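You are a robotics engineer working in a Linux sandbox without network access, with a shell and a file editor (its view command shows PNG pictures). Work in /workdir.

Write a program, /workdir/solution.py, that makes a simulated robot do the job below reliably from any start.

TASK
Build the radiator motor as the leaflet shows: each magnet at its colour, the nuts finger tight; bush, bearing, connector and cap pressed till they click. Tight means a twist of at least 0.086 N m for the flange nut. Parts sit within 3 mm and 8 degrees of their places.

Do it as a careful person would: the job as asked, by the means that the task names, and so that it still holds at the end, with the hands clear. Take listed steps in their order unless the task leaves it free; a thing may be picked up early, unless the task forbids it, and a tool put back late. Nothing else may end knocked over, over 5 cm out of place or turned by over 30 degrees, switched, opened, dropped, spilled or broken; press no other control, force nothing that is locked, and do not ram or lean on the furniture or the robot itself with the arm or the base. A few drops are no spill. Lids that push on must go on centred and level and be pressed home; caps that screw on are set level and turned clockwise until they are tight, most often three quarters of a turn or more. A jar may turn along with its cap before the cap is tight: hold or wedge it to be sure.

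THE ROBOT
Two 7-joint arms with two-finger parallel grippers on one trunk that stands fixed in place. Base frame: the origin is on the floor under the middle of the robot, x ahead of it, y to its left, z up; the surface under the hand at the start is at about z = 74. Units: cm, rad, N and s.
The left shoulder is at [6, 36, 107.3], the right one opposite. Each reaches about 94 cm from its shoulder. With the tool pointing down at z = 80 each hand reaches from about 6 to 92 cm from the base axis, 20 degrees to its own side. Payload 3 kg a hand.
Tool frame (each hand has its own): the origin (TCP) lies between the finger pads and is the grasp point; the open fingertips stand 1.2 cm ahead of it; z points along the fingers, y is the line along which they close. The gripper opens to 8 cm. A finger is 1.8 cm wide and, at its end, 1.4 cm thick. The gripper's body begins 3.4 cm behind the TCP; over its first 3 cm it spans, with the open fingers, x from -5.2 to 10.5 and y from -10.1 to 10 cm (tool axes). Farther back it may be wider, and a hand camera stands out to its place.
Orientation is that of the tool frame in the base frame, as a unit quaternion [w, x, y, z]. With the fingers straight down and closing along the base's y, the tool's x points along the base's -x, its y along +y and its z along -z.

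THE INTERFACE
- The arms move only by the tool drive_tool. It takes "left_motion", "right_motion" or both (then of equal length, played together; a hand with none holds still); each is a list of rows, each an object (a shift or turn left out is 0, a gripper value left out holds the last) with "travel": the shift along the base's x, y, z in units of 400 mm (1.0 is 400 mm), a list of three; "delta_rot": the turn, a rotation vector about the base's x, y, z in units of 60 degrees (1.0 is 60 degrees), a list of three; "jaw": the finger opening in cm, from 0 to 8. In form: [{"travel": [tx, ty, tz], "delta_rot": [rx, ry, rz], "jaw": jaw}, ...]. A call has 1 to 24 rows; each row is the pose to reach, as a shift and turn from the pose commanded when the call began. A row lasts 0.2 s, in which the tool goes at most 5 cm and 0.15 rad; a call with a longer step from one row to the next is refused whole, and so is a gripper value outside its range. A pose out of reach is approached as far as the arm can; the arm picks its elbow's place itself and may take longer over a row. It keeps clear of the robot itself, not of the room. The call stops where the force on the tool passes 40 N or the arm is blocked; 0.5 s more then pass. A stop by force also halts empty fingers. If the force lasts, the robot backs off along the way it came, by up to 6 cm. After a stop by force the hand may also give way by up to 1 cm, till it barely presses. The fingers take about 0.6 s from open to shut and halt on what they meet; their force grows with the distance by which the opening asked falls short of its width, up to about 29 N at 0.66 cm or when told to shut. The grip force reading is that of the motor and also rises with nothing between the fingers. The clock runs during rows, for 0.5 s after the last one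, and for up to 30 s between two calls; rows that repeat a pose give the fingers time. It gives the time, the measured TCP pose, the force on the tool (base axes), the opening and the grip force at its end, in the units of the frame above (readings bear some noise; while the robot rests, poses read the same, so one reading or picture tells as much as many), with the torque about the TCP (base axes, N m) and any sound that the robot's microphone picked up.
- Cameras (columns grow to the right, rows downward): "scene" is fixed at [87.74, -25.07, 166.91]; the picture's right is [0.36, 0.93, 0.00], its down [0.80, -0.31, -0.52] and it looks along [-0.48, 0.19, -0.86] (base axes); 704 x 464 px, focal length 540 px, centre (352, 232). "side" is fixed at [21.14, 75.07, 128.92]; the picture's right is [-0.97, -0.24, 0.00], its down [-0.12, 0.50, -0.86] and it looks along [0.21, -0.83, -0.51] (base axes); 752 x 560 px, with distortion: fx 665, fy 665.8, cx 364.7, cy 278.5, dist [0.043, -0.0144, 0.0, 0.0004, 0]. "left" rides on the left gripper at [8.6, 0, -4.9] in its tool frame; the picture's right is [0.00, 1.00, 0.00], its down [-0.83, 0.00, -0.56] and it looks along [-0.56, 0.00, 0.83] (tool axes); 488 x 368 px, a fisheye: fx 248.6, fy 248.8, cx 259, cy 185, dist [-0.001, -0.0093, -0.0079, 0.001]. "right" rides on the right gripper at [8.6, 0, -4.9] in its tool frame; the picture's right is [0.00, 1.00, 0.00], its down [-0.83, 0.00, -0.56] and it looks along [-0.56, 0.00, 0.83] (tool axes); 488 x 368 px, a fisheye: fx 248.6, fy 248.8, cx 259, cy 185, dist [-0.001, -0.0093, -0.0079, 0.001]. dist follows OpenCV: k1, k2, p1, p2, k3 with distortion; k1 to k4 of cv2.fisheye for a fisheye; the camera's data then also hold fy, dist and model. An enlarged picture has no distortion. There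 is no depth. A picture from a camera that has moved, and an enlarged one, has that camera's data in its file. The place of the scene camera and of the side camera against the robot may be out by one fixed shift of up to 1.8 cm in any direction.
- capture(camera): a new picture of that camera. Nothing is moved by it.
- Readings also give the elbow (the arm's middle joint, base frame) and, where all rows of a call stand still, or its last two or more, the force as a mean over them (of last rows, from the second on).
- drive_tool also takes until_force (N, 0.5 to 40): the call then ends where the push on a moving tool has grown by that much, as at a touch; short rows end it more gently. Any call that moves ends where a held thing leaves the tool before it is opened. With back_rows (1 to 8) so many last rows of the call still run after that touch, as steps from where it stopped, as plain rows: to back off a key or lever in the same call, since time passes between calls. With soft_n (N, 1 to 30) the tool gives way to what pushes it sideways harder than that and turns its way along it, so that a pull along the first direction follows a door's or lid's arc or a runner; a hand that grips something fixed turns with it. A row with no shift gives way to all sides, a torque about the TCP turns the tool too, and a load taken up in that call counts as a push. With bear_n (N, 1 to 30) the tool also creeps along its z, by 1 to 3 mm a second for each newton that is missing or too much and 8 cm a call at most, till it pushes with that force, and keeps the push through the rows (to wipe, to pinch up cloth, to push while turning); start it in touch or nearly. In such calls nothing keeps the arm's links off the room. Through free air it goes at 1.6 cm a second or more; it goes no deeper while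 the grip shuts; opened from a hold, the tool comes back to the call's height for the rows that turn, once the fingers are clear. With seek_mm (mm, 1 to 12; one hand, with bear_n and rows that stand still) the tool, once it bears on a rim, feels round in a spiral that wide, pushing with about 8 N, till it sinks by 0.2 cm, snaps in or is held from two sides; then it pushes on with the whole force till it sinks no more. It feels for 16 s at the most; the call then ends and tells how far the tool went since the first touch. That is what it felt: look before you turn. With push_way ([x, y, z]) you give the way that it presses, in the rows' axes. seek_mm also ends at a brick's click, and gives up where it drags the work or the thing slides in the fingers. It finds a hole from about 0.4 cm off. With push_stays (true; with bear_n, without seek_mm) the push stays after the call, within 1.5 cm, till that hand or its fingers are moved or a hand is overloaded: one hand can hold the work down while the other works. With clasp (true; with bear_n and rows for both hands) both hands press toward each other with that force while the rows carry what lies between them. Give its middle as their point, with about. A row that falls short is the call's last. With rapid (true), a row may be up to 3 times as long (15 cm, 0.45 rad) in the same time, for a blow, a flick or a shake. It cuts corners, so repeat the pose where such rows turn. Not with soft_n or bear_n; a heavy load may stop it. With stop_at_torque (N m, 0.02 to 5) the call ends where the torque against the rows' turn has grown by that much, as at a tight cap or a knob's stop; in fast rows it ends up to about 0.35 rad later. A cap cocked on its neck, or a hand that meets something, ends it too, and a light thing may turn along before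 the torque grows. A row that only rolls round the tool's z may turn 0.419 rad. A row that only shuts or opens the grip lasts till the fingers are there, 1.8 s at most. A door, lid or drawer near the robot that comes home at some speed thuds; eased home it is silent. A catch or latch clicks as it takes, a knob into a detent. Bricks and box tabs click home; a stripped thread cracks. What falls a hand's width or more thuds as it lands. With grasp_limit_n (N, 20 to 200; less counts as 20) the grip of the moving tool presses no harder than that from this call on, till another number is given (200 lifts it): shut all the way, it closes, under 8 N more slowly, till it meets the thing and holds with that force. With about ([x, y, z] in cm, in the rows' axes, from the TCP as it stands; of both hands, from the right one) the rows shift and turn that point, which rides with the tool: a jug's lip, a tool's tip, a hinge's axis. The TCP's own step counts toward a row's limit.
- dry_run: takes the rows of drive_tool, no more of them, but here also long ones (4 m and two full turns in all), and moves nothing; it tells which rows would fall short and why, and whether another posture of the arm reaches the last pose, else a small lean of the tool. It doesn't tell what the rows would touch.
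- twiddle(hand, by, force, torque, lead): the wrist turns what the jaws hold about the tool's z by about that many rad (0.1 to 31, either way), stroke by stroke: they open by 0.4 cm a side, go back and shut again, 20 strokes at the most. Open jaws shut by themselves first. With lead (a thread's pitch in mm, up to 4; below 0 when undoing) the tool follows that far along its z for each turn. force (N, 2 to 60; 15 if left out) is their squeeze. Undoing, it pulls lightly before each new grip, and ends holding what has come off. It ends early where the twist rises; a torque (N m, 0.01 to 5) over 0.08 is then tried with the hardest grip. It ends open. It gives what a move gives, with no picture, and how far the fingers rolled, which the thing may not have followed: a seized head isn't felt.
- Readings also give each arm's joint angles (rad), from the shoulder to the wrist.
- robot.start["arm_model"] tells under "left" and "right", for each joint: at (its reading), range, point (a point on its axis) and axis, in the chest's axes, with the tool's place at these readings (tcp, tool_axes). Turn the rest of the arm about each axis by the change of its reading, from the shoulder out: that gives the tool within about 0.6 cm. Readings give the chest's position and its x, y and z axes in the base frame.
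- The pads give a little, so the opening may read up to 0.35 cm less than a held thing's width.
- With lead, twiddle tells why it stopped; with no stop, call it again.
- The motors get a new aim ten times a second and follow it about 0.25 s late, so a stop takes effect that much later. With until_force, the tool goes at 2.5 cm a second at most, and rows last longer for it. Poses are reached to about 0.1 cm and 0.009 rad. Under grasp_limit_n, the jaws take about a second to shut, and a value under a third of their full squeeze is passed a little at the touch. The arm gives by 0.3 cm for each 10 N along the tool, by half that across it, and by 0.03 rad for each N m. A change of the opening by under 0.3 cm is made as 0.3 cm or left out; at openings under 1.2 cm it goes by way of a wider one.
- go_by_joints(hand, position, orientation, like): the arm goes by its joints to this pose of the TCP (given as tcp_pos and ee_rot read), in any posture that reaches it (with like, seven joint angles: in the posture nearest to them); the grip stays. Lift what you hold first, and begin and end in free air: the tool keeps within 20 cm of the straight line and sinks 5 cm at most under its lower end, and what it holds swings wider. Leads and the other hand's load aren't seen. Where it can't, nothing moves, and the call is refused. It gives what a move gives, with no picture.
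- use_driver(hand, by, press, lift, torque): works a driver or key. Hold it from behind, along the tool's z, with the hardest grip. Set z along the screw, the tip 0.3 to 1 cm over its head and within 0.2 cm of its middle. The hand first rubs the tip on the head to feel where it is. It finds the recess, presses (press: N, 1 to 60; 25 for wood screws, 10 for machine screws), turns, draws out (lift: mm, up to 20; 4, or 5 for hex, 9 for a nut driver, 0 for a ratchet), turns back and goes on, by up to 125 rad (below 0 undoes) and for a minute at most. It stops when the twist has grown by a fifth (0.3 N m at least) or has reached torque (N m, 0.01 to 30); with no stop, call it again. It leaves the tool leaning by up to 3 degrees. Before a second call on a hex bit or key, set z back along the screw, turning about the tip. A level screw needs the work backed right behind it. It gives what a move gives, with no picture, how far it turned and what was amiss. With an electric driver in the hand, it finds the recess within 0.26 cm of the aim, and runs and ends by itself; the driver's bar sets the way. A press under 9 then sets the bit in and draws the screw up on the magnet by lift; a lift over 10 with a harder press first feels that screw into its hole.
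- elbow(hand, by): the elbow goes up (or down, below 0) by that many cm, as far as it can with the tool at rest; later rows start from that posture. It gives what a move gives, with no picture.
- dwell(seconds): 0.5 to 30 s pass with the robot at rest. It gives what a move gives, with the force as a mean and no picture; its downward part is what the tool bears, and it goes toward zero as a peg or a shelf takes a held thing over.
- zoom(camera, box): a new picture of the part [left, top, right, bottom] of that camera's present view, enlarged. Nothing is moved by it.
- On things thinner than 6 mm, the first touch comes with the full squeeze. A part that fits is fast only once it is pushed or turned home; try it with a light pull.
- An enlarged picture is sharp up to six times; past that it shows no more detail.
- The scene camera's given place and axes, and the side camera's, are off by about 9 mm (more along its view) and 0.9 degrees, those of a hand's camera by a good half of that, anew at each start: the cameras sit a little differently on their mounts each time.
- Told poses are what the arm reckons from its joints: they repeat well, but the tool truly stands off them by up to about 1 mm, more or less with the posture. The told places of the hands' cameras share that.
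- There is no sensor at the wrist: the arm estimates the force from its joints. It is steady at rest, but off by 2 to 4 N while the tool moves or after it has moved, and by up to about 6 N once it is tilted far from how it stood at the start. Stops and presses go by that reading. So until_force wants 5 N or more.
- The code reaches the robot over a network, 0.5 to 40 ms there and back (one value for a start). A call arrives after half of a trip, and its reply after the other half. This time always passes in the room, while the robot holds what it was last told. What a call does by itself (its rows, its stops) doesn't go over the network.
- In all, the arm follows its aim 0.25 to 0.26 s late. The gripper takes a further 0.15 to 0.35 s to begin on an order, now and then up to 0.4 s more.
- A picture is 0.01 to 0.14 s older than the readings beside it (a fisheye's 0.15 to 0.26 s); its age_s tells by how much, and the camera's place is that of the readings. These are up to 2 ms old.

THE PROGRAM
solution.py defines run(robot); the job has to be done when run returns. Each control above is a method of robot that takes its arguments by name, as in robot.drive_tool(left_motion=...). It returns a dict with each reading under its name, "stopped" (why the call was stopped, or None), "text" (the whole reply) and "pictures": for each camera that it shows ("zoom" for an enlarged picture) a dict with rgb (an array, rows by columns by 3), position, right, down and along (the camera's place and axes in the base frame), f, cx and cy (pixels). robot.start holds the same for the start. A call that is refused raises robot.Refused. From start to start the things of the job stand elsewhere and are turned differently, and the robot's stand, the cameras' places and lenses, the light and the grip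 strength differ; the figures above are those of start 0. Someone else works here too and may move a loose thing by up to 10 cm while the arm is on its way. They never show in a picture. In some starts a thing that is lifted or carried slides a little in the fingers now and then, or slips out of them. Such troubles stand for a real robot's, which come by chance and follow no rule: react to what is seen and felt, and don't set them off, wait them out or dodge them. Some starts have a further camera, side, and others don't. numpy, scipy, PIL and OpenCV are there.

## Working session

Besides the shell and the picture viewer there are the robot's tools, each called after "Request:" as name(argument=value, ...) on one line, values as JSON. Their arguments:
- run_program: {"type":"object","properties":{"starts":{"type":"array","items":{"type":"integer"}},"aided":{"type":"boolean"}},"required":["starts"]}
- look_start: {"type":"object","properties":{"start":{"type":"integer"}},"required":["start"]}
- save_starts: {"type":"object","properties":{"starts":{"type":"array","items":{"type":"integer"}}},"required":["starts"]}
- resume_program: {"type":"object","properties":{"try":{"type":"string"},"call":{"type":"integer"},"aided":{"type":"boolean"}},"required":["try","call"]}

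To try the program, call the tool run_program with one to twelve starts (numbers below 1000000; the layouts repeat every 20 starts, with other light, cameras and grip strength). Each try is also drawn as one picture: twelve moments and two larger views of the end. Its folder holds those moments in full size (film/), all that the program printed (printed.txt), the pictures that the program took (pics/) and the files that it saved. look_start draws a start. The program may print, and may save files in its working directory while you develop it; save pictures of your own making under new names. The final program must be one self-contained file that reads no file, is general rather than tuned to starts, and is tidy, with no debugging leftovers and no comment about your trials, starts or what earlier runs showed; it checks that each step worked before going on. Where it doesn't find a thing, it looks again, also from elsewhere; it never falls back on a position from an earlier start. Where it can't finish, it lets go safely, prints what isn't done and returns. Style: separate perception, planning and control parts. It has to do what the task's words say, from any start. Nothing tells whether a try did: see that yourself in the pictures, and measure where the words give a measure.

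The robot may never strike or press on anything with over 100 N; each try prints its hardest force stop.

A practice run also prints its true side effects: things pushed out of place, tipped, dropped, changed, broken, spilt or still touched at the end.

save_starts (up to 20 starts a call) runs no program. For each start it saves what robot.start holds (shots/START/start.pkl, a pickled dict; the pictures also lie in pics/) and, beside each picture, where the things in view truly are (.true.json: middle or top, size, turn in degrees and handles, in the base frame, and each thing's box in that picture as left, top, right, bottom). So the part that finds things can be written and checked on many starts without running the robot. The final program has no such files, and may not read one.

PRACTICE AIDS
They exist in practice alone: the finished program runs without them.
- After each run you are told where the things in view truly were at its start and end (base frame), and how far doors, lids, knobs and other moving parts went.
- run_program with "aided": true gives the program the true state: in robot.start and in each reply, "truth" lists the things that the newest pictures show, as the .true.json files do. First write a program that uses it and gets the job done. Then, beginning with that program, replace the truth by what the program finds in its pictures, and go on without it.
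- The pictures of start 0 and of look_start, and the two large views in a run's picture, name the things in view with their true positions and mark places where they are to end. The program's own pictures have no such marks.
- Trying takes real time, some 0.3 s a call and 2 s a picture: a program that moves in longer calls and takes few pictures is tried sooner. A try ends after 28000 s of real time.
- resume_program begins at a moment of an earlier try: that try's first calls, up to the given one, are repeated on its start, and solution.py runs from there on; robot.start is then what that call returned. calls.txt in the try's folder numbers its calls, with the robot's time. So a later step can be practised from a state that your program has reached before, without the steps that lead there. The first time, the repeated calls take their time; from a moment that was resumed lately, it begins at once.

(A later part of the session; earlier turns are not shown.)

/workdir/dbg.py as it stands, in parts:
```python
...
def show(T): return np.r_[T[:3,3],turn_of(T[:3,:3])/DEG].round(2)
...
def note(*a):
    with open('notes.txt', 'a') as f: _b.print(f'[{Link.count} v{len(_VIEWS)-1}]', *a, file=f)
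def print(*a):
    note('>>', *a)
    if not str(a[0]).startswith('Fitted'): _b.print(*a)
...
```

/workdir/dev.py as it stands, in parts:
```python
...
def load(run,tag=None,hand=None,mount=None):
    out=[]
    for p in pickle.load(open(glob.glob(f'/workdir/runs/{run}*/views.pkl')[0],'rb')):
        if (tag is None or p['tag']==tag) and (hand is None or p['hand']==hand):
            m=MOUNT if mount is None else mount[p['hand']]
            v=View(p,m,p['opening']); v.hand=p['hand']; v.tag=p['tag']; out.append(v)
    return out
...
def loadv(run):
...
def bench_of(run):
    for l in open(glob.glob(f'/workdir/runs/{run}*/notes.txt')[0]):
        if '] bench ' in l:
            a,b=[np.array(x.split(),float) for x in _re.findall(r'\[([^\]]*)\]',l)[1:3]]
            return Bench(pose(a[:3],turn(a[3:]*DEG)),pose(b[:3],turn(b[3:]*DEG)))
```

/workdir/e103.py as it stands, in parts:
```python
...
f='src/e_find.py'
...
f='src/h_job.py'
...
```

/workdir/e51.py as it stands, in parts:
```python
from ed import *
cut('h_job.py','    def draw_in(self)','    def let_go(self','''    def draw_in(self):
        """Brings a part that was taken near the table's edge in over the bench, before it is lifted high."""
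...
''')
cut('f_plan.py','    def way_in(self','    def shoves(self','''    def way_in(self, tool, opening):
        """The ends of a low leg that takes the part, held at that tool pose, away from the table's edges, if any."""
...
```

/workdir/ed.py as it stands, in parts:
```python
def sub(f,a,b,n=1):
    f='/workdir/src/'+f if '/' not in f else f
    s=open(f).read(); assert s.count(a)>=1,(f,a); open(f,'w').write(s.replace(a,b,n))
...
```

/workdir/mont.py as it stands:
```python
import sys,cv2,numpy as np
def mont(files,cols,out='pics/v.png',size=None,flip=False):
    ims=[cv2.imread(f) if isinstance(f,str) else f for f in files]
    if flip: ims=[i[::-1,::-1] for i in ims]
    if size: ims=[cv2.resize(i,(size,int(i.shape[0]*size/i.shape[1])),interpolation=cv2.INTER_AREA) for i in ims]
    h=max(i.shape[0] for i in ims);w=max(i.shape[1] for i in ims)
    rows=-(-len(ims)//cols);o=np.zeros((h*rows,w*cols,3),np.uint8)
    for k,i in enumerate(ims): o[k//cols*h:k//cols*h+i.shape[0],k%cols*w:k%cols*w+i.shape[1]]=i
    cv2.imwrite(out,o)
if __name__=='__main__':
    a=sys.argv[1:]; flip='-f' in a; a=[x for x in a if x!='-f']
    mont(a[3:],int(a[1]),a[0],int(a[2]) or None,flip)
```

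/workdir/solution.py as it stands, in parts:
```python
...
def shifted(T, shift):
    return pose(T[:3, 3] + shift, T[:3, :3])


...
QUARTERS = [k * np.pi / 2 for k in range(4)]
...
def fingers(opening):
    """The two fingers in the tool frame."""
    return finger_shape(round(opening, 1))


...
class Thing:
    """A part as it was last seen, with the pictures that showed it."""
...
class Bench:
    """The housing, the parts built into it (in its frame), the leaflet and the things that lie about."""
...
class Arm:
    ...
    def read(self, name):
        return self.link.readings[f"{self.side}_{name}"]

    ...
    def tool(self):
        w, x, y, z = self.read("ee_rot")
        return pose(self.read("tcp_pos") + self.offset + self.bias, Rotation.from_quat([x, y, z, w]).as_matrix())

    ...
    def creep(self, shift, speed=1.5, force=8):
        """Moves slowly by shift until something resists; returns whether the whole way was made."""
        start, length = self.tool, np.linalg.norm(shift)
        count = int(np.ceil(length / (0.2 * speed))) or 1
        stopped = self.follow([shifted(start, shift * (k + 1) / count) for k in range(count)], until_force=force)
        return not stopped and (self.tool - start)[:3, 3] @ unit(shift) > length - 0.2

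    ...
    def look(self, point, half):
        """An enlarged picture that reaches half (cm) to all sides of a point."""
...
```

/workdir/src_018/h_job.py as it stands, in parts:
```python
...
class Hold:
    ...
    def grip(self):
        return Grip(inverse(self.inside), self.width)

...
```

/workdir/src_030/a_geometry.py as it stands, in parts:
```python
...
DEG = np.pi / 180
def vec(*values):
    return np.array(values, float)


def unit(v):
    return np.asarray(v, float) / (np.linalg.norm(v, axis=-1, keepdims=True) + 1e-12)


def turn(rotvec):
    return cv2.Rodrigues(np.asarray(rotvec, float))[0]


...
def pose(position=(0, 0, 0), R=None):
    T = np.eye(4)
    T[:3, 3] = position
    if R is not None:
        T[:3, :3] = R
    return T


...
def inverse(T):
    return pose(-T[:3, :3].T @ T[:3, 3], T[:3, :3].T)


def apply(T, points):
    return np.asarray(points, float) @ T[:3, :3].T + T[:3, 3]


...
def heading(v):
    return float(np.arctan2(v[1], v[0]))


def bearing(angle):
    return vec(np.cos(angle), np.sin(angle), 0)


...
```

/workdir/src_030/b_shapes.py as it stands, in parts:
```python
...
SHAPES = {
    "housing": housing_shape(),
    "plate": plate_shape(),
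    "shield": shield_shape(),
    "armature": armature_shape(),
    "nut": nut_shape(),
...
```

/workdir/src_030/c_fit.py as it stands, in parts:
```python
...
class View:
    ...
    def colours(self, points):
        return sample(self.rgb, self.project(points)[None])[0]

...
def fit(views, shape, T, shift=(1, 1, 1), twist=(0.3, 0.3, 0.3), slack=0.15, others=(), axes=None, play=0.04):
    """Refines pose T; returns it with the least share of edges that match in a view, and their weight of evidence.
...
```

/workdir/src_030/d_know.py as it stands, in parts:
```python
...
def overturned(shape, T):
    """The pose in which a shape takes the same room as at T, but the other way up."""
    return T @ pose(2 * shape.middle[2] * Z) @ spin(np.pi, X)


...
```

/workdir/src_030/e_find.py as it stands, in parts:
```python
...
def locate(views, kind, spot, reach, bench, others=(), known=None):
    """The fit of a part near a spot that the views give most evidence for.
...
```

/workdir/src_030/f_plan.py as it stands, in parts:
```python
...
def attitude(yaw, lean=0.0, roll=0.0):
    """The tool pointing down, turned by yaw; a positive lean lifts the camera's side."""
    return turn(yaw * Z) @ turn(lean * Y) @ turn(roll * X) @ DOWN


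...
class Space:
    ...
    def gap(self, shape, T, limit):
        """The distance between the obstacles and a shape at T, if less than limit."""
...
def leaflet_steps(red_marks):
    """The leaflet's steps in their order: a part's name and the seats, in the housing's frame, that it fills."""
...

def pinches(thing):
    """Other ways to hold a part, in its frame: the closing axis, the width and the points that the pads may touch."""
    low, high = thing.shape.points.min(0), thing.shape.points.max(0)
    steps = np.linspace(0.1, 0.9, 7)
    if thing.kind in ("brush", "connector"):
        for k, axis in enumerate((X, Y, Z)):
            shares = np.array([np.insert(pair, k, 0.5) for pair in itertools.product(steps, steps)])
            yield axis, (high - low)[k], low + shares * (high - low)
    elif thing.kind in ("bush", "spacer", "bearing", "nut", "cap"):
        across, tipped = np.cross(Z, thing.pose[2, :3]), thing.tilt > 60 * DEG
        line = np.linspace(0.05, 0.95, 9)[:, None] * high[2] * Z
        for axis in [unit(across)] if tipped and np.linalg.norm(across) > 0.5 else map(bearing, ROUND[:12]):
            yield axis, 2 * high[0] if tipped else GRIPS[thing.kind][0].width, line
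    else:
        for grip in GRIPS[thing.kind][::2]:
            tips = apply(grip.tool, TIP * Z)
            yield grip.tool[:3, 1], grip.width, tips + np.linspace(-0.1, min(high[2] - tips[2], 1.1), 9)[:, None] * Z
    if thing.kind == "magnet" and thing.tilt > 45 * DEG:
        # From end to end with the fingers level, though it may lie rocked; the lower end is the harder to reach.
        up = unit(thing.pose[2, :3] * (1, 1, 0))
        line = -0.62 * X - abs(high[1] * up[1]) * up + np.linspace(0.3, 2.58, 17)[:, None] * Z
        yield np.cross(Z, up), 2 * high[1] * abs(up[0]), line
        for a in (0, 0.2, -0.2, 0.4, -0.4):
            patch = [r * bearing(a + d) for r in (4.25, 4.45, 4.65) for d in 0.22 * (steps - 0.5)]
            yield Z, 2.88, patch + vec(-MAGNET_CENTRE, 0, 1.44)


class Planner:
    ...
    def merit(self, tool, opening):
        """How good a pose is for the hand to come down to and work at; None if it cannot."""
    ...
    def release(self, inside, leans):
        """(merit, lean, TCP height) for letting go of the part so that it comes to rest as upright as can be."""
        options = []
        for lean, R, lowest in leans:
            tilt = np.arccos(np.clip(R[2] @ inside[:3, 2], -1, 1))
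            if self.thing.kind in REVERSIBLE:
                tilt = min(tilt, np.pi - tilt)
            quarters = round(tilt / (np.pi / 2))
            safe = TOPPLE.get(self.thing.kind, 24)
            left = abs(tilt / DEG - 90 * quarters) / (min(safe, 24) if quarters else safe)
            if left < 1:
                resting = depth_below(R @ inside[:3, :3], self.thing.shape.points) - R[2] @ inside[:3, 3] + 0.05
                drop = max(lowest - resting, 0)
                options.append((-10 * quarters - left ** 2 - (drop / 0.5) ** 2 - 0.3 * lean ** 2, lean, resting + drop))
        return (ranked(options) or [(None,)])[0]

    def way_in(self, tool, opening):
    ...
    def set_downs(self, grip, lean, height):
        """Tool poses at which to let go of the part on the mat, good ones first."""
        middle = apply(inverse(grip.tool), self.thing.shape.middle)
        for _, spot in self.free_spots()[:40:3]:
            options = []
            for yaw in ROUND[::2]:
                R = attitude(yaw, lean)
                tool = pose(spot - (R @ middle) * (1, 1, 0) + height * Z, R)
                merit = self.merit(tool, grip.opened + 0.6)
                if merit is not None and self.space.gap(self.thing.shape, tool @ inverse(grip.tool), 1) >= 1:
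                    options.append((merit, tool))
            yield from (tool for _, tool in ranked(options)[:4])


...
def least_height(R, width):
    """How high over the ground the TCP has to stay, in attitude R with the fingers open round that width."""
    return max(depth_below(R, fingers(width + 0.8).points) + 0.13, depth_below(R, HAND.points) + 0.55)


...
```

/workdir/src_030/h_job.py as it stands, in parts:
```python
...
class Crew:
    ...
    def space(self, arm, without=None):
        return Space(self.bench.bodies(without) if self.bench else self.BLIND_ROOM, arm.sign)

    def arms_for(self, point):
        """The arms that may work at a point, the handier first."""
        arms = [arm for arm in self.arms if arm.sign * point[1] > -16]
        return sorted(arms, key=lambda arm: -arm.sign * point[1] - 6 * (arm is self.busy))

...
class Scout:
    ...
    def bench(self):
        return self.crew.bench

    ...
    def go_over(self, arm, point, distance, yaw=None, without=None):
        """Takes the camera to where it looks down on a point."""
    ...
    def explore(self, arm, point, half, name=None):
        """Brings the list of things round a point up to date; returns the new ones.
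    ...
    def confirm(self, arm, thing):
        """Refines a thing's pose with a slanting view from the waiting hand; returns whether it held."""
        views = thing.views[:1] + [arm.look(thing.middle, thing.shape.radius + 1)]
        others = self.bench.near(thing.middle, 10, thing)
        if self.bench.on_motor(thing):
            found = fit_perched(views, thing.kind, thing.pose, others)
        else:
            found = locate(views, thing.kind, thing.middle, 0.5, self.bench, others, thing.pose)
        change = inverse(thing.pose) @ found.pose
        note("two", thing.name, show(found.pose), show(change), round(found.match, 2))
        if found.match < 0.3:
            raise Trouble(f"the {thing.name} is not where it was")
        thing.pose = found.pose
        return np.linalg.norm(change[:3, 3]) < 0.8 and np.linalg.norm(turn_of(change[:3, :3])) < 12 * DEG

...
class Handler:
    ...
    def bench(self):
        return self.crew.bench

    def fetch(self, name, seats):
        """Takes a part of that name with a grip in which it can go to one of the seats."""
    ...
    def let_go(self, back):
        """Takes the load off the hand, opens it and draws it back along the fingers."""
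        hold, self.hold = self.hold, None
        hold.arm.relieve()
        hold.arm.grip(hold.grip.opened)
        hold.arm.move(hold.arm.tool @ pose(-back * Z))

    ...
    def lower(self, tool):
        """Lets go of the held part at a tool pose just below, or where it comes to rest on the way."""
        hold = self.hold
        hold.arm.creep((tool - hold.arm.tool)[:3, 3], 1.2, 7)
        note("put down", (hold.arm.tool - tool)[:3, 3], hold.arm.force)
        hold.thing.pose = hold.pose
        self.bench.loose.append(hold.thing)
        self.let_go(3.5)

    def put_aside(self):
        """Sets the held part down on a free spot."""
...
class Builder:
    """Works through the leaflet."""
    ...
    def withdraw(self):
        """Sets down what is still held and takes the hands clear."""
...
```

```bash
cd /workdir; grep -n "^def fit(" -B14 -A62 src/c_fit.py; sed -n 100,176p src/e_find.py; sed -n 20,60p dev.py; grep -n "^def bevelled" -A8 src/b_shapes.py; grep -n "^def arc" -A6 src/*.py
```

```text
168-    if not len(points):
169-        return np.zeros(0)
170-    sigma = max(1.0, 0.022 * view.scale(apply(T, shape.middle)))
171-    offsets, strengths = edge_candidates(view, pixels, normals, int(3 * sigma) + 1)
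172-    return (strengths * np.exp(-0.5 * (offsets / sigma) ** 2)).max(1)
173-
174-
175-def edge_match(hits):
176-    return float(hits.sum() / (len(hits) + 5))
177-
178-
179-Fit = collections.namedtuple("Fit", "pose match evidence")
180-
181-
182:def fit(views, shape, T, shift=(1, 1, 1), twist=(0.3, 0.3, 0.3), slack=0.15, others=(), axes=None, play=0.04):
183-    """Refines pose T; returns it with the least share of edges that match in a view, and their weight of evidence.
184-
185-    shift and twist give the expected error along and about the axes. Each view may be off by play
186-    across its line of sight, as the arm's reckoning is, and by more along it.
187-    """
188-    axes = np.eye(3) if axes is None else axes
189-    centre = pose(shape.middle)
190-    sights = [apply(T, shape.middle) - view.eye for view in views]
191-    frames = [turn_between(Z, sight) for sight in sights]
192-    spread = np.r_[shift, twist, np.ravel([(play, play, 0.015 * np.linalg.norm(s) / shape.radius) for s in sights])]
193-    free = np.flatnonzero(spread)
194-
195-    def place(x, k=None):
196-        full = np.zeros(len(spread))
197-        full[free] = x
198-        error = 0 if k is None else frames[k] @ full[6 + 3 * k:9 + 3 * k]
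199-        return nudged(T @ centre, np.r_[axes @ full[:3] + error, axes @ full[3:6]]) @ inverse(centre)
200-
201-    x = align(views, shape, place, np.zeros(len(free)), spread[free], slack, others)
202-    hits = [edge_hits(view, shape, place(x, k), others) for k, view in enumerate(views)]
203-    return Fit(place(x), min(edge_match(h) for h in hits), sum((h - 0.3).sum() for h in hits))
204-
205-
206-def search(view, shape, guesses, reach, others=(), grain=0.05):
207-    """Slides each guessed pose level by up to reach; returns (score, pose) pairs, best first."""
208-    scale = view.scale(apply(guesses[0], shape.middle))
209-    shrink = max(1.0, round(2 * grain * scale) / 2)
210-    maps = view.edge_maps(shrink)
211-    factor = view.size / maps.shape[:0:-1]
212-    radius = int(reach * scale / shrink) + 1
213-    maps = np.pad(maps, [(0, 0)] + [(radius + 1, radius + 1)] * 2)
214-    windows = np.lib.stride_tricks.sliding_window_view(maps, (2 * radius + 1,) * 2, (1, 2))
215-    found = []
216-    for T in guesses:
217-        _, pixels, normals = visible_edges(shape, T, view, others)
218-        if len(pixels) < 8:
219-            continue
220-        pick = slice(None, None, len(pixels) // 260 + 1)
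221-        cells = np.round((pixels[pick] + 0.5) / factor - 0.5).astype(int) + 1
222-        bins = np.round(np.arctan2(normals[pick, 1], normals[pick, 0]) / (np.pi / 8)).astype(int) % 8
223-        scores = windows[bins, cells[:, 1], cells[:, 0]].mean(0)
224-        row, column = np.unravel_index(scores.argmax(), scores.shape)
225-        middle = apply(T, shape.middle)
226-        target = view.on_level(view.project(middle) + (vec(column, row) - radius) * factor, middle[2])
227-        found.append((float(scores.max()), shifted(T, target - middle)))
228-    return ranked(found)
229-
230-
231-def best_fit(views, shape, guesses, reach, others=(), grain=0.05, tries=3, **options):
232-    """The best of the fits that start from the most promising guesses."""
233-    starts = [T for _, T in search(views[0], shape, guesses, reach, others, grain)[:tries]] or guesses[:1]
234-    return max((fit(views, shape, T, others=others, **options) for T in starts), key=lambda found: found.match)
)
COLOURS = {name: colours for _, looks in LOOKS for name, (colours, _) in looks.items()}
LARGE, SMALL = LOOKS[0][1], LOOKS[-1][1]
FULL = {"plate": 0.3}  # the share of such a part that stands out from the mat even in a glare
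ON_SIDE, ON_END, OVER = turn(np.pi / 2 * X), turn(np.pi / 2 * Y), turn(np.pi * X)
LEVEL = np.eye(3)
# The ways in which a part can rest: its attitude, the turn after which it looks the same, and the step to try.
RESTS = {
    "bush": [(LEVEL, 1, 1), (ON_SIDE, 180, 15)],
    "spacer": [(LEVEL, 1, 1), (ON_SIDE, 180, 15)],
    "bearing": [(LEVEL, 1, 1), (ON_SIDE, 180, 15)],
    "stand": [(LEVEL, 1, 1)],
    "cap": [(LEVEL, 1, 1), (OVER, 1, 1), (ON_SIDE, 360, 15)],
    "nut": [(LEVEL, 60, 15), (OVER, 60, 15),
            *((turn(97 * DEG * X) @ turn(a * DEG * Z), 360, 15) for a in (0, 15, 30, 45))],
    "brush": [(LEVEL, 180, 12), (OVER, 180, 12), (ON_SIDE, 360, 12), (ON_END, 360, 15)],
    "connector": [(ON_END, 180, 5), (ON_SIDE, 180, 5), (LEVEL, 180, 6), (OVER, 180, 6)],
    "magnet": [(LEVEL, 360, 8), (ON_END, 180, 9), (ON_END.T, 180, 9)],
    "armature": [(LEVEL, 1, 1), (turn(22 * DEG * X), 360, 20)],
    "plate": [(LEVEL, 360, 5)],
    "shield": [(LEVEL, 360, 4)],
}


def landed(shape, T, bench, eye):
    """T moved along the line of sight until the shape rests on the mat or the table."""
    for _ in range(2):
        points = apply(T, shape.points)
        sight = apply(T, shape.middle) - eye
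        on_mat = bench.mat_depth(points) > 0.08
        T = shifted(T, sight / sight[2] * (bench.housing[2, 3] - MAT_HEIGHT * ~on_mat - points[:, 2]).max())
    return T


def resting_poses(kind, spot, bench, eye):
    """Lists of poses at a spot, one list for each way of resting, with how far their tilt is in doubt."""
    shape = SHAPES[kind]
    depth = bench.mat_depth(spot)
    outward = -unit([bench.mat_depth(spot + e) - bench.mat_depth(spot - e) for e in (0.1 * X, 0.1 * Y, 0 * Z)])
    on_edge = -shape.radius - 0.4 < depth < 0.9
    slopes = [(0,)] + ([(4, 8) if shape.radius > 4 else (13, 26, 39, 50)] if on_edge else [])
    for (R, period, step), tilts in itertools.product(RESTS[kind], slopes):
        attitudes = [turn(tilt * DEG * np.cross(Z, outward)) @ turn(a * DEG * Z) @ R
                     for tilt in tilts for a in range(0, period, step)]
        poses = [landed(shape, pose(spot - A @ shape.middle, A), bench, eye) for A in attitudes]
        yield poses, 0.15 if tilts[0] else 0.0 if R is LEVEL else 0.06


def brush_evidence(view, T):
    """What a view says for or against a brush's copper dot being where pose T has it."""
    spots = apply(T, [(0, 0, 1.1), (0.6, 0, 1.04), (-0.6, 0, 1.04)])
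    if unit(view.eye - spots[0]) @ T[:3, 2] < 0.3:
        return 0
    red, _, blue = np.log(view.colours(spots) + 8).T
    warmer, brighter = (values[0] - values[1:].max() for values in (red - blue, red))
    return 60 * np.clip(max(warmer - 0.25, brighter - 0.35) / 0.2, -1, 1)


def connector_evidence(view, T):
    """What a view says against a connector at pose T: corners that are not yellow, and a seam at the other end."""
    corners = list(itertools.product((-0.55, 0.55), (-0.85, 0.85), (0.15, 2.45)))
    gold = np.log(view.colours(apply(T, corners)) + 8) @ (-0.6, 1, -0.4)
    sight = unit(apply(inverse(T), view.eye) - 1.3 * Z)
    k = np.abs(sight[:2]).argmax()
    line = (0.69, 0.985, 0) * (np.sign(sight[k]) * (X, Y)[k] + np.linspace(-0.8, 0.8, 25)[:, None] * (Y, X)[k])

    def groove(height):
        shades = [view.colours(apply(T, line + z * Z)).mean() + 1 for z in height + np.linspace(-0.3, 0.3, 31)]
        return (ndimage.grey_closing(shades, 11) / shades).max() - 0.995

    wrong_end = np.clip(np.log2(groove(0.6) / groove(2.0)), 0, 1) if abs(sight[k]) > 0.4 else 0
    return -100 * wrong_end - 30 * (gold < 0.08).sum()


MARKINGS = {"brush": brush_evidence, "connector": connector_evidence}  # what tells which way up a block is


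    return np.ascontiguousarray(im[::-1,::-1]) if flip else im
def profile_map(views,T,rs,zs,angles=None):
    a=np.arange(90)*4*DEG if angles is None else angles
    M=np.zeros((len(zs),len(rs)))
    for v in views:
        for i,z in enumerate(zs):
            P=np.stack([rs[:,None]*np.cos(a),rs[:,None]*np.sin(a),z+0*rs[:,None]*a],-1)
            Q=P+0.01*np.stack([-np.sin(a),np.cos(a),0*a],-1)
            p=v.project(apply(T,P)); n=unit((v.project(apply(T,Q))-p)[...,::-1]*(1,-1))
            gx,gy=(sample(g,p) for g in v.slopes)
            e=edge_strength(gx,gy,n[...,:1],n[...,1:])[1]
            M[i]+=(e/(e+.06)).mean(1)
    return M/len(views)
def profile_peaks(M,rs,zs,n=12):
    pk=np.argwhere((M==ndimage.maximum_filter(M,(9,3))))
    pk=sorted(pk,key=lambda p:-M[p[0],p[1]])[:n]
    return [(round(float(rs[j]),2),round(float(zs[i]),2),round(float(M[i,j]),2)) for i,j in pk]
def topview(v,T,z,half,res):
    g=np.arange(half,-half,-res)-res/2
    Xg,Yg=np.meshgrid(g,g,indexing='ij')
    im=sample(v.rgb,v.project(apply(T,np.stack([Xg,Yg,0*Xg+z],-1))))
    return np.clip(im[...,::-1]*min(2.5,230/np.percentile(v.rgb,97)),0,255).astype(np.uint8)
def tune(views,build,params,Ts,free=None,mounts=None,slack=0.1,iters=4,pose_spread=(1,1,1,.02,.02,.3),others=()):
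    """Fit shape params (dict), poses Ts (dict keyed by view.key) and optionally mounts (dict by hand)."""
    names=list(free if free is not None else params); params=dict(params); keys=list(Ts); hs=list(mounts or [])
    n=len(names)+6*len(keys)+6*len(hs)
    for it in range(iters):
        stage=max(0.02,slack/2**it)
        S=build(**params); D=[build(**{**params,k:params[k]+1e-4}) for k in names]
        R,O,W,SC=[],[],[],[]
        for v in views:
            if mounts: v.set_mount(mounts[v.hand])
            T=Ts[v.key]; eye=apply(inverse(T),v.eye)
            pts,px,nr=visible_edges(S,T,v,others)
            if not len(pts): continue
            allp,_=S.edges(eye); idx=[int(np.argmin(((allp-p)**2).sum(1))) for p in pts]
            J=np.zeros((len(pts),n))
            for j,d in enumerate(D):
                q=d.edges(eye)[0]
                if len(q)!=len(allp):
                    from scipy.spatial import cKDTree
16:def bevelled(inner, outer, height, inner_bevel, outer_bevel):
17-    bevel = max(inner_bevel, outer_bevel)
18-    return [ring(inner, outer, 0, height - bevel),
19-            ring(inner and inner + inner_bevel, outer - outer_bevel, height - bevel, height)]
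20-
21-
22-def outline(half_x, half_y, z, centre=0.0):
23-    corners = [(centre + i * half_x, j * half_y, z) for i, j in ((-1, -1), (1, -1), (1, 1), (-1, 1))]
24-    return [segment(corners[k - 1], corners[k]) for k in range(4)]
src/a_geometry.py:164:def arc(radius, z, centre=(0, 0), span=(0, 2 * np.pi)):
src/a_geometry.py-165-    def curve(s):
src/a_geometry.py-166-        a = span[0] + s * (span[1] - span[0])
src/a_geometry.py-167-        return np.stack([centre[0] + radius * np.cos(a), centre[1] + radius * np.sin(a), 0 * a + z], 1)
src/a_geometry.py-168-
src/a_geometry.py-169-    return radius * (span[1] - span[0]), curve
src/a_geometry.py-170-
```

```bash
cd /workdir; export OMP_NUM_THREADS=1; grep -n "def loadv" -A22 dev.py; grep -n "def bench_of" -A10 dev.py; cat > t60.py <<'E'
from dev import *
V=loadv('030_start160'); b=bench_of('030_start160'); S=SHAPES['cap']
T=pose((46.4,-27.2,77.03),turn(vec(90,-0.7,-0.7)*DEG))
for i in (227,228,230):
    v=V[i]; f=fit([v],S,T,(0.1,0.1,0.02),(0.02,0.02,0.02),0.1); sight=unit(apply(inverse(f.pose),v.eye)-0.5*Z)
    line=2.0*np.array([bearing(heading(sight)+a) for a in np.linspace(-0.6,0.6,25)])
    print(i,sight,f.match,np.round([v.colours(apply(f.pose,line+z*Z)).mean() for z in np.arange(-0.04,1.06,0.03)]).astype(int))
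E
python3 t60.py
```

```text
84:def loadv(run):
85-    out=[]
86-    with open(glob.glob(f'/workdir/runs/{run}*/views.pks')[0],'rb') as f:
87-        while True:
88-            try: p=pickle.load(f)
89-            except EOFError: break
90-            if p['rgb'].ndim<3: p['rgb']=cv2.imdecode(p['rgb'],1)
91-            v=View(p,p['mount'],p['opening'],p['bias']); v.bias=p["bias"]; v.hand=p["hand"]; v.tag=p["tag"]; v.point=p['point']; v.call=p['call']; v.truth=p.get('truth'); out.append(v)
92-    return out
93-def loadc(s,run='016'):
94-    """views with the calibrated mounts, and the bench"""
95-    V=loadv(f'{run}_start{s}'); f=f'/workdir/cache/cal{run}_{s}.pkl'
96-    if not os.path.exists(f):
97-        H=pickle.load(open(glob.glob(f'/workdir/runs/{run}_start{s}/cal.pkl')[0],'rb'))[3]
98-        for v in V[:10]: v.set_mount(MOUNT)
99-        ml,TL,_=calibrate(V[1:5],H); mr,TR,_=calibrate(V[6:10],H)
100-        pickle.dump((ml,mr,(TR-TL)[:3,3],pose(TR[:3,3],turn(heading(TL[:3,0]+TR[:3,0])*Z))),open(f,'wb'))
101-    ml,mr,bias,H=pickle.load(open(f,'rb'))
102-    for v in V:
103-        if v.hand=='left': v.tool=shifted(v.tool,bias-v.bias)
104-        v.set_mount(ml if v.hand=='left' else mr)
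105-    return V,H
106-RIV=[]
113:def bench_of(run):
114-    for l in open(glob.glob(f'/workdir/runs/{run}*/notes.txt')[0]):
115-        if '] bench ' in l:
116-            a,b=[np.array(x.split(),float) for x in _re.findall(r'\[([^\]]*)\]',l)[1:3]]
117-            return Bench(pose(a[:3],turn(a[3:]*DEG)),pose(b[:3],turn(b[3:]*DEG)))
227 [-0.049  0.998  0.038] 0.7496736435862446 [105  88  23  26  26  26  26  26  26  26  26  26  26  26  26  26  26  26  26  26  26  14  21  25  26  26  26  26  26  26  26  20  11  11  11  11  19]
228 [-0.012  0.99  -0.139] 0.669822500375084 [20 21 26 27 27 27 27 27 27 27 27 28 28 28 28 28 28 28 28 28 22 23 27 29 29 29 29 29 29 29 26 17 18 17 60 84 87]
230 [-0.006  0.99  -0.142] 0.6559877440713133 [18 20 24 24 24 25 25 25 25 25 25 25 25 25 25 25 25 26 26 26 20 20 25 26 26 26 27 26 27 27 25 15 15 15 49 79 81]
```

```bash
cd /workdir; export OMP_NUM_THREADS=1; cat > t60.py <<'E'
from dev import *
V=loadv('030_start160'); b=bench_of('030_start160'); S=SHAPES['cap']
T=pose((46.4,-27.2,77.03),turn(vec(90,-0.7,-0.7)*DEG))
for ids in ((227,),(228,),(229,),(227,228),(227,229),(227,228,229),(227,229,230)):
    vs=[V[i] for i in ids]
    print(ids,[(round(f.evidence,1),round(f.match,2)) for f in (fit(vs,S,P,(1,1,0.11),(0.06,0.06,0.3),0.15) for P in (T,overturned(S,T)))],
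      [locate(vs,'cap',apply(T,S.middle),0.5,b,[],P).pose[1,2].round(1) for P in (T,overturned(S,T))])
for l in np.arange(-44,65,4): print(l,round(least_height(attitude(0,l*DEG),4.0),2),end='; ')
E
python3 t60.py
```

```text
(227,) [(np.float64(122.5), 0.75), (np.float64(107.4), 0.58)] [np.float64(1.0), np.float64(1.0)]
(228,) [(np.float64(139.7), 0.67), (np.float64(73.5), 0.57)] [np.float64(-1.0), np.float64(-1.0)]
(229,) [(np.float64(112.1), 0.6), (np.float64(87.3), 0.55)] [np.float64(-1.0), np.float64(-1.0)]
(227, 228) [(np.float64(240.8), 0.64), (np.float64(153.4), 0.49)] [np.float64(-1.0), np.float64(-1.0)]
(227, 229) [(np.float64(223.7), 0.58), (np.float64(169.4), 0.48)] [np.float64(1.0), np.float64(1.0)]
(227, 228, 229) [(np.float64(346.1), 0.59), (np.float64(214.6), 0.48)] [np.float64(-1.0), np.float64(-1.0)]
(227, 229, 230) [(np.float64(343.9), 0.59), (np.float64(212.9), 0.48)] [np.float64(-1.0), np.float64(-1.0)]
-44 4.04; -40 3.3; -36 2.54; -32 1.78; -28 1.64; -24 1.62; -20 1.59; -16 1.56; -12 1.52; -8 1.47; -4 1.42; 0 1.36; 4 1.42; 8 1.47; 12 1.52; 16 1.56; 20 1.59; 24 1.62; 28 1.64; 32 1.65; 36 1.65; 40 1.65; 44 1.64; 48 1.69; 52 2.16; 56 2.62; 60 3.08; 64 3.52; 
```

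```bash
cd /workdir; export OMP_NUM_THREADS=1; cat > e52.py <<'E'
from ed import *
sub('h_job.py','''        """Refines a thing's pose with a slanting view from the waiting hand; returns whether it held."""
        views = thing.views[:1] + [arm.look(thing.middle, thing.shape.radius + 1)]
''','''        """Refines a thing's pose with a further, slanting view from the waiting hand; returns whether it held."""
        thing.views = views = thing.views[:1] + thing.views[1:][-1:] + [arm.look(thing.middle, thing.shape.radius + 1)]
''')
sub('h_job.py','''        hold.thing.pose = hold.pose
        self.bench.loose.append(hold.thing)
        self.let_go(3.5)
''','''        drag = rolling_drag(hold.thing.kind, hold.pose)
        if drag is not None:
            self.roll_over(drag)
        hold.thing.pose = hold.pose
        self.bench.loose.append(hold.thing)
        self.let_go(3.5)

    def roll_over(self, drag):
        """Draws the held part's edge along the mat with a slack grip, so that it turns on in the fingers."""
        arm = self.hold.arm
        arm.creep(-0.25 * Z, 0.5, 7)
        arm.grip(self.hold.grip.width - 0.5)
        note("slack", arm.tool[:3, 3], arm.force, arm.opening, arm.read("grasp_force"))
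        arm.creep(drag, 1.0, 10)
        note("rolled", arm.tool[:3, 3], arm.force, arm.opening, arm.read("grasp_force"))
        note_look(self.hold)
''')
sub('f_plan.py','''                drop = max(lowest - resting, 0)
                options.append(''','''                drop = max(lowest - resting, 0)
                if drop > 0.05 and rolling_drag(self.thing.kind, R @ inside[:3, :3]) is not None:
                    continue
                options.append(''')
sub('f_plan.py','''                merit = self.merit(tool, grip.opened + 0.6)
                if merit is not None and self.space.gap(self.thing.shape, tool @ inverse(grip.tool), 1) >= 1:
''','''                merit, held = self.merit(tool, grip.opened + 0.6), tool @ inverse(grip.tool)
                drag = rolling_drag(self.thing.kind, held)
                if drag is not None and self.merit(shifted(tool, drag), grip.opened) is None:
                    continue
                if merit is not None and self.space.gap(self.thing.shape, held, 1) >= 1:
''')
sub('f_plan.py','''def pinches(thing):''','''def rolling_drag(kind, T):
    """For a part that is set down on an edge on which it will not stay: the shift that rolls it onto its base."""
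    return -2.2 * bearing(heading(T[:3, 2])) if kind == "cap" and abs(T[2, 2]) < 0.45 else None


def pinches(thing):''')
E
python3 e52.py; cat >> dbg.py <<'E'
def note_look(hold): hold.arm.look(apply(hold.pose, hold.thing.shape.middle), 5)
E
cat > mkres.py <<'E'
# python3 mkres.py RUN START FIRST_PART X Y > x_res.py : harness that takes up a try part-way
import sys,pickle
from dev import *
run_,st,first=sys.argv[1:4]; xy=tuple(map(float,sys.argv[4:6]))
V=loadv(run_); b=bench_of(run_); s=pickle.load(open(f'shots/{st}/start.pkl','rb'))
last={v.hand:v for v in V}
raw=[]
with open(glob.glob(f'/workdir/runs/{run_}*/views.pks')[0],'rb') as f:
    while True:
        try: raw.append(pickle.load(f))
        except EOFError: break
M={p['hand']:(p['mount'].tolist(),p['bias'].tolist()) for p in raw}
am={k:{a:np.array(x).tolist() for a,x in s['arm_model'][k].items()} for k in ('left','right')}
print(f'''
def run(robot):
    robot.start["arm_model"] = {am!r}
    robot.start.setdefault("pictures", {{}})
    B = Builder(robot)
    for arm in B.crew.arms:
        arm.mount, arm.bias = map(np.array, {M!r}[arm.side])
    B.crew.bench = b = Bench(np.array({b.housing.tolist()!r}), np.array({b.leaflet.tolist()!r}))
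    B.steps = leaflet_steps(QUARTERS[1::2])
    for name, seats in B.steps:
        if name == {first!r}: break
        while seats: b.built.append(Thing(name, seats.pop()))
    p = vec(*{xy!r}, b.housing[2, 3]); arm = B.crew.arms_for(p)[0]
    B.scout.go_over(arm, p, 28); B.scout.explore(arm, p, 15)
    experiment(B)
    B.withdraw()
''')
E
sh final.sh; python3 mkres.py 030_start160 160 cap 42 -31 > x_res.py; cat > x_exp.py <<'E'

def experiment(B):
    name, seats = [s for s in B.steps if s[0] == "cap"][0]
    hold = B.handler.fetch(name, seats)
    print("GOT IT", show(hold.pose))
    B.handler.put_aside()
E
sh mk.sh "x_res.py x_exp.py"; tail -5 solution.py
```

```text
2710 lines; longest 120
unused ['_', 'run']
undefined set()
def experiment(B):
    name, seats = [s for s in B.steps if s[0] == "cap"][0]
    hold = B.handler.fetch(name, seats)
    print("GOT IT", show(hold.pose))
    B.handler.put_aside()
```

Request:
resume_program(try="030_start160", call=923)

```text
start 160: the program crashed; ended at 2797 s after 554 calls; force stops 0; side effects: none; picture: runs/032_start160/film.png
truly, at the start (base frame, cm): red field magnet middle [43.3, 31.3, 76.3], turned 77.0 degrees; blue field magnet middle [40.6, 22.5, 76.3], turned -90.0 degrees; red field magnet middle [32.8, 13.8, 74.7], turned 10.0 degrees; blue field magnet middle [31.9, 20.0, 75.4], turned -147.0 degrees; rewound armature middle [33.7, -7.0, 77.5], turned -2.0 degrees; brush plate middle [54.5, 13.5, 75.7], turned -90.0 degrees; carbon brush middle [57.2, -32.5, 75.4], turned -75.0 degrees; carbon brush middle [34.4, -0.4, 75.1], turned 177.0 degrees; carbon brush middle [63.6, -17.1, 75.4], turned -68.0 degrees; carbon brush middle [53.6, -22.2, 75.4], turned 164.0 degrees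; nylon spacer middle [31.3, -32.4, 74.3], turned -118.0 degrees; motor end shield middle [59.5, 30.0, 75.7], turned -64.0 degrees; bronze bush middle [37.6, -40.8, 74.5], turned 112.0 degrees; shaft bearing middle [63.8, -29.0, 75.3], turned 56.0 degrees; flange nut middle [39.1, -18.0, 75.3], turned -90.0 degrees; flange nut middle [30.8, -19.7, 74.4], turned 4.0 degrees
truly, at the end (base frame, cm): red field magnet middle [52.1, 2.1, 77.5], turned 90.0 degrees; blue field magnet middle [48.1, -1.9, 77.5], turned -180.0 degrees; red field magnet middle [52.2, -6.0, 77.5], turned -90.0 degrees; rewound armature middle [52.1, -2.0, 78.8], turned -16.0 degrees; brush plate middle [51.1, -2.0, 80.1], turned -90.0 degrees; carbon brush middle [54.7, -2.0, 80.1], turned 180.0 degrees; carbon brush middle [52.1, -4.5, 80.1], turned -90.0 degrees; carbon brush middle [49.7, -1.9, 80.1], turned 0.0 degrees; carbon brush middle [52.2, 0.6, 80.1], turned -91.0 degrees; nylon spacer middle [52.1, -2.0, 81.0], turned -43.0 degrees; motor end shield middle [52.0, -2.0, 81.7], turned -90.0 degrees; bronze bush middle [52.1, -2.0, 75.8], turned 168.0 degrees; shaft bearing middle [52.1, -2.0, 81.8], turned 88.0 degrees; flange nut middle [56.0, -6.6, 81.6], turned -85.0 degrees; flange nut middle [47.5, 1.9, 81.6], turned 51.0 degrees; flange nut middle [47.5, -5.8, 81.6], turned 93.0 degrees
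The cap has to be taken again: there is no free way for the right hand.
The part was not set down as planned: there is no free spot within reach.
The part was not set down as planned: there is no free spot within reach.
The cap has to be taken again: the right arm was stopped: stopped in row 6 (right hand): the held thing left the tool; the commanded pose is now the measured one.
The cap has to be taken again: the right arm was stopped: stopped in row 6 (right hand): the held thing left the tool; the commanded pose is now the measured one.
Traceback (most recent call last):
  File "solution.py", line 2814, in run
    experiment(B)
    ~~~~~~~~~~^^^
  File "solution.py", line 2820, in experiment
    hold = B.handler.fetch(name, seats)
  File "solution.py", line 2382, in fetch
    raise Trouble(f"the {name} could not be taken")
<run_path>.Trouble: the cap could not be taken
```

```bash
cd /workdir; grep -v "no way" runs/032_start160/notes.txt | grep -v "^\[[0-9]* v[0-9]*\] \(found\|swung\)" | head -90 | cut -c1-170; grep -v "no way" runs/032_start160/notes.txt | grep "top cap" | awk '{printf "%s ",$NF}'
```

```text
[10 v3] top cap [  39.36  -33.64   75.95 -179.29   -3.66   -5.76] 176
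[12 v3] stand up 4.0 [16.93 40.   -0.61] [ 40.04 -33.06  77.53] [ 90. -36.   0.]
[15 v4] two cap [ 39.31 -33.62  75.91 174.47  -1.62  15.69] [-0.04 -0.03  0.03 -5.64  6.5   3.19] 0.66
[17 v4] stand up 4.0 [149.51 -24.    -1.15] [ 40.65 -30.93  77.23] [60. 52.  0.]
[21 v5] two cap [ 39.33 -33.65  75.99 179.61   0.26   2.66] [ 0.03  0.04 -0.07  4.49 -8.56 -1.19] 0.61
[23 v5] stand up 4.0 [-14.76  40.     0.11] [ 40.04 -33.05  77.52] [ 90. -36.   0.]
[28 v6] two cap [ 39.34 -33.65  75.99 179.63   0.59   2.78] [ 0.01 -0.   -0.    0.03  0.08 -0.21] 0.6
[30 v6] at grasp [-0.03  0.    0.05] [1.  2.3 2.3] [-14.52  39.93   0.16]
[32 v6] shut 2.97 11.9 [1.  2.3 2.2]
[36 v6] put down [ 0.02 -0.01  0.04] [-0.3 -1.7  0.3]
[38 v6] slack [ 40.07 -33.06  77.47] [ 0.3 -1.6  2.2] 3.46 0.0
[39 v6] rolled [ 40.02 -35.27  77.47] [ 0.7 -2.   2.3] 3.46 0.0
[47 v9] top cap [  40.22  -30.19   75.97 -175.36    0.25   -2.33] 175
[49 v9] stand up 4.0 [74.53 48.   -0.39] [ 40.58 -30.93  77.52] [120. -36.   0.]
[52 v10] two cap [  40.23  -30.17   75.95 -175.45    0.27   -2.23] [ 0.01 -0.02  0.02 -0.1  -0.06  0.01] 0.66
[56 v10] at grasp [-0.06 -0.01  0.02] [0.5 3.7 0.9] [74.56 48.11 -0.34]
[58 v10] shut 2.97 11.1 [0.5 3.7 0.8]
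[63 v10] put down [-0.01  0.02  0.02] [ 0.6 -0.5  1.8]
[65 v10] slack [ 40.57 -30.9   77.5 ] [ 1.4 -0.7  2.1] 3.57 3.1
[66 v10] rolled [ 41.66 -32.82  77.49] [0.  0.8 2.2] 3.53 2.9
[74 v13] top cap [  39.95  -29.95   75.96 -179.77   -0.07    0.62] 180
[76 v13] stand up 4.0 [ 89.84 -28.     0.45] [ 40.63 -28.97  77.22] [60. 52.  0.]
[79 v14] two cap [  39.96  -29.93   75.98 -179.91   -0.12   -0.43] [ 0.01 -0.02 -0.03 -0.14  0.67 -0.03] 0.47
[81 v14] at grasp [ 0.02 -0.02 -0.04] [-0.1 -1.5  1.7] [ 90.22 -27.86  -0.31]
[83 v14] shut 2.97 10.6 [-0.8 -0.9  1.6]
[87 v14] put down [0.06 0.01 0.  ] [0.9 3.6 0.8]
[89 v14] slack [ 40.67 -28.98  76.96] [1.3 3.7 2. ] 3.46 0.0
[90 v14] rolled [ 41.77 -27.07  76.98] [0.5 3.9 2. ] 3.46 0.1
[98 v17] top cap [ 38.92 -31.6   75.97 176.02   0.29  -2.08] 176
[100 v17] stand up 4.0 [ 89.42 -27.99   1.54] [ 41.06 -31.4   77.22] [30. 52.  0.]
[103 v18] two cap [ 38.93 -31.61  75.99 178.94   0.13  -0.9 ] [ 0.01  0.02 -0.03  2.92  0.78  0.1 ] 0.52
[105 v18] at grasp [ 0.02 -0.05  0.02] [-0.7 -1.7  3.3] [ 89.73 -30.91   0.67]
[107 v18] shut 2.97 11.5 [-1.1 -2.2  3.1]
[111 v18] put down [ 0.09 -0.02 -0.03] [1.9 3.3 2.5]
[113 v18] slack [ 41.11 -31.42  76.94] [0.7 2.4 2.6] 3.46 0.0
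[114 v18] rolled [ 43.01 -30.35  76.97] [0.9 3.  2.5] 3.46 0.1
[122 v21] top cap [ 38.37 -33.21  75.98 176.84   3.57  -4.53] 176
[124 v21] stand up 4.0 [47.3  48.   -0.02] [ 41.14 -31.98  77.56] [180. -36.   0.]
[127 v22] two cap [ 38.38 -33.19  75.94 165.41   5.95 -11.75] [  0.01  -0.02   0.04 -10.94  -5.33  -1.65] 0.68
[134 v22] shoved cap [ 39.36 -37.22  76.78] [ 38.56 -34.07  76.82] [-0.2  0.5 -1. ]
[140 v24] top cap [  37.56  -30.46   75.94 -179.     -4.53   -7.77] 175
[142 v24] stand up 4.0 [110.57 -27.88  -5.64] [ 40.04 -28.62  77.37] [90. 52.  0.]
[145 v25] two cap [ 37.58 -30.44  75.98 179.02   3.45   0.33] [ 0.02 -0.03 -0.04 -1.63 -4.8   0.65] 0.54
[149 v25] at grasp [-0.04  0.02  0.02] [ 0.2 -0.3  2. ] [107.17 -27.7    0.07]
[151 v25] shut 2.97 11.1 [ 0.5 -0.2  2. ]
[152 v25] drawn in [ 37.55 -30.46  79.87] [ 0.39  0.15 -0.31  2.77  1.03  0.61 -2.75]
[153 v25] drawn in [ 39.52 -30.5   79.96] [ 0.38  0.18 -0.31  2.72  1.    0.63 -2.73]
[157 v25] put down [ 0.03 -0.01 -0.05] [0.  3.8 0.9]
[159 v25] slack [ 40.07 -28.62  77.13] [1.4 2.9 0.4] 3.46 0.0
[160 v25] rolled [ 40.08 -26.46  77.14] [0.6 3.8 1. ] 3.46 0.1
[168 v28] top cap [  40.63  -32.     75.93 -174.19   -5.31   10.05] 171
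[170 v28] stand up 4.0 [-41.39  -8.    -0.56] [ 41.25 -31.98  77.21] [ 0. 52.  0.]
[174 v29] two cap [  40.59  -31.98   75.99 -179.71   -5.61    0.28] [-0.05 -0.03 -0.05 -5.44  6.25 -0.08] 0.64
[178 v29] at grasp [-0.04 -0.03  0.01] [ 0.5 -0.8  0.8] [-41.43 -16.26   0.03]
[180 v29] shut 2.97 11.9 [ 0.6 -0.6  1.1]
[180 v29] >> The cap has to be taken again: there is no free way for the right hand.
[180 v29] >> The part was not set down as planned: there is no free spot within reach.
[180 v29] >> The part was not set down as planned: there is no free spot within reach.
[181 v29] put down [0.   0.   0.03] [ 0.7 -0.7  0.9]
[183 v29] retrace right [ 1.26  0.33 -1.07  2.94 -0.43 -0.13  1.4 ]
[191 v31] top cap [  40.55  -31.94   75.95 -178.54   -5.     -9.14] 174
[193 v31] stand up 4.0 [197.93 -24.     0.61] [ 41.37 -31.98  77.34] [ 0. 52.  0.]
[197 v32] two cap [  40.54  -31.98   76.   -179.47   -5.15   -1.66] [-0.    0.04 -0.05 -0.58 -4.82 -0.06] 0.59
[201 v32] at grasp [ 0.03 -0.03 -0.01] [0.4 2.4 1.1] [198.36 -28.8   -0.14]
[203 v32] shut 2.97 11.4 [1.4 2.5 1.6]
[208 v32] put down [ 0.02 -0.04  0.02] [1.9 1.5 2.2]
[210 v32] slack [ 41.42 -32.01  77.32] [1.4 1.5 3.1] 3.46 0.0
[211 v32] rolled [ 43.57 -31.98  77.36] [1.  2.9 3.1] 3.46 0.0
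[219 v35] puzzle [ 36.87 -31.23  74.98] 1.6
[220 v36] top cap [ 37.88 -32.17  75.97 178.84  -0.22  -6.51] 176
[222 v36] stand up 4.0 [14.93 48.    0.09] [ 42.04 -29.08  77.56] [ 90. -36.   0.]
[225 v37] two cap [ 37.91 -32.14  75.95 170.33   1.85 -15.29] [ 0.03 -0.02  0.02 -7.99 -6.05 -1.14] 0.63
[227 v37] stand up 4.0 [46.12 -0.    1.02] [ 42.45 -27.75  78.06] [30. 60.  0.]
[231 v38] two cap [ 37.88 -32.18  76.   178.92   0.15  -0.9 ] [-0.04  0.04 -0.03  7.91  9.65  1.19] 0.58
[233 v38] stand up 4.0 [ 89.78 -28.     0.65] [ 43.04 -27.41  77.2 ] [30. 52.  0.]
[237 v39] two cap [ 37.87 -32.15  76.01 178.98   0.31  -0.32] [-0.01 -0.03 -0.01  0.06  0.37 -0.1 ] 0.53
[239 v39] at grasp [ 0.   -0.03 -0.05] [ 0.2 -1.9  0.9] [ 90.09 -28.06   0.24]
[241 v39] shut 2.97 11.4 [ 0.1 -1.7  1.1]
[242 v39] drawn in [ 37.88 -32.11  79.7 ] [ 0.22  0.14 -0.18  2.8   1.25  0.55 -2.72]
[243 v39] drawn in [ 39.56 -32.12  79.74] [ 0.22  0.16 -0.18  2.75  1.22  0.56 -2.69]
[247 v39] put down [ 0.02 -0.01  0.03] [0.  3.8 2.7]
[249 v39] slack [ 43.11 -27.39  77.  ] [0.  3.4 1.8] 3.46 0.0
[250 v39] rolled [ 45.01 -26.29  76.98] [1.2 3.5 2.2] 3.46 0.0
[258 v42] top cap [ 40.24 -28.99  75.98 176.68   0.43  -4.29] 176
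[260 v42] stand up 4.0 [ 74.24 -27.98   2.09] [ 43.24 -27.98  77.24] [ 0. 52.  0.]
[263 v43] two cap [ 40.22 -29.    75.97 179.08   0.51  -0.57] [-0.02  0.01  0.01  2.34  2.42 -0.03] 0.54
[266 v43] at grasp [-0.02 -0.01 -0.01] [ 0.1 -2.7  1.5] [ 75.25 -30.89   0.14]
[268 v43] shut 2.94 11.5 [ 0.  -2.8  1.3]
[272 v43] put down [-0.    0.03 -0.03] [2.6 2.2 3.6]
[274 v43] slack [ 43.26 -27.95  76.99] [2.6 1.5 3.1] 3.46 0.2
176 175 180 176 176 175 171 174 176 176 176 159 177 175 175 176 172 176 176 171 177 
```

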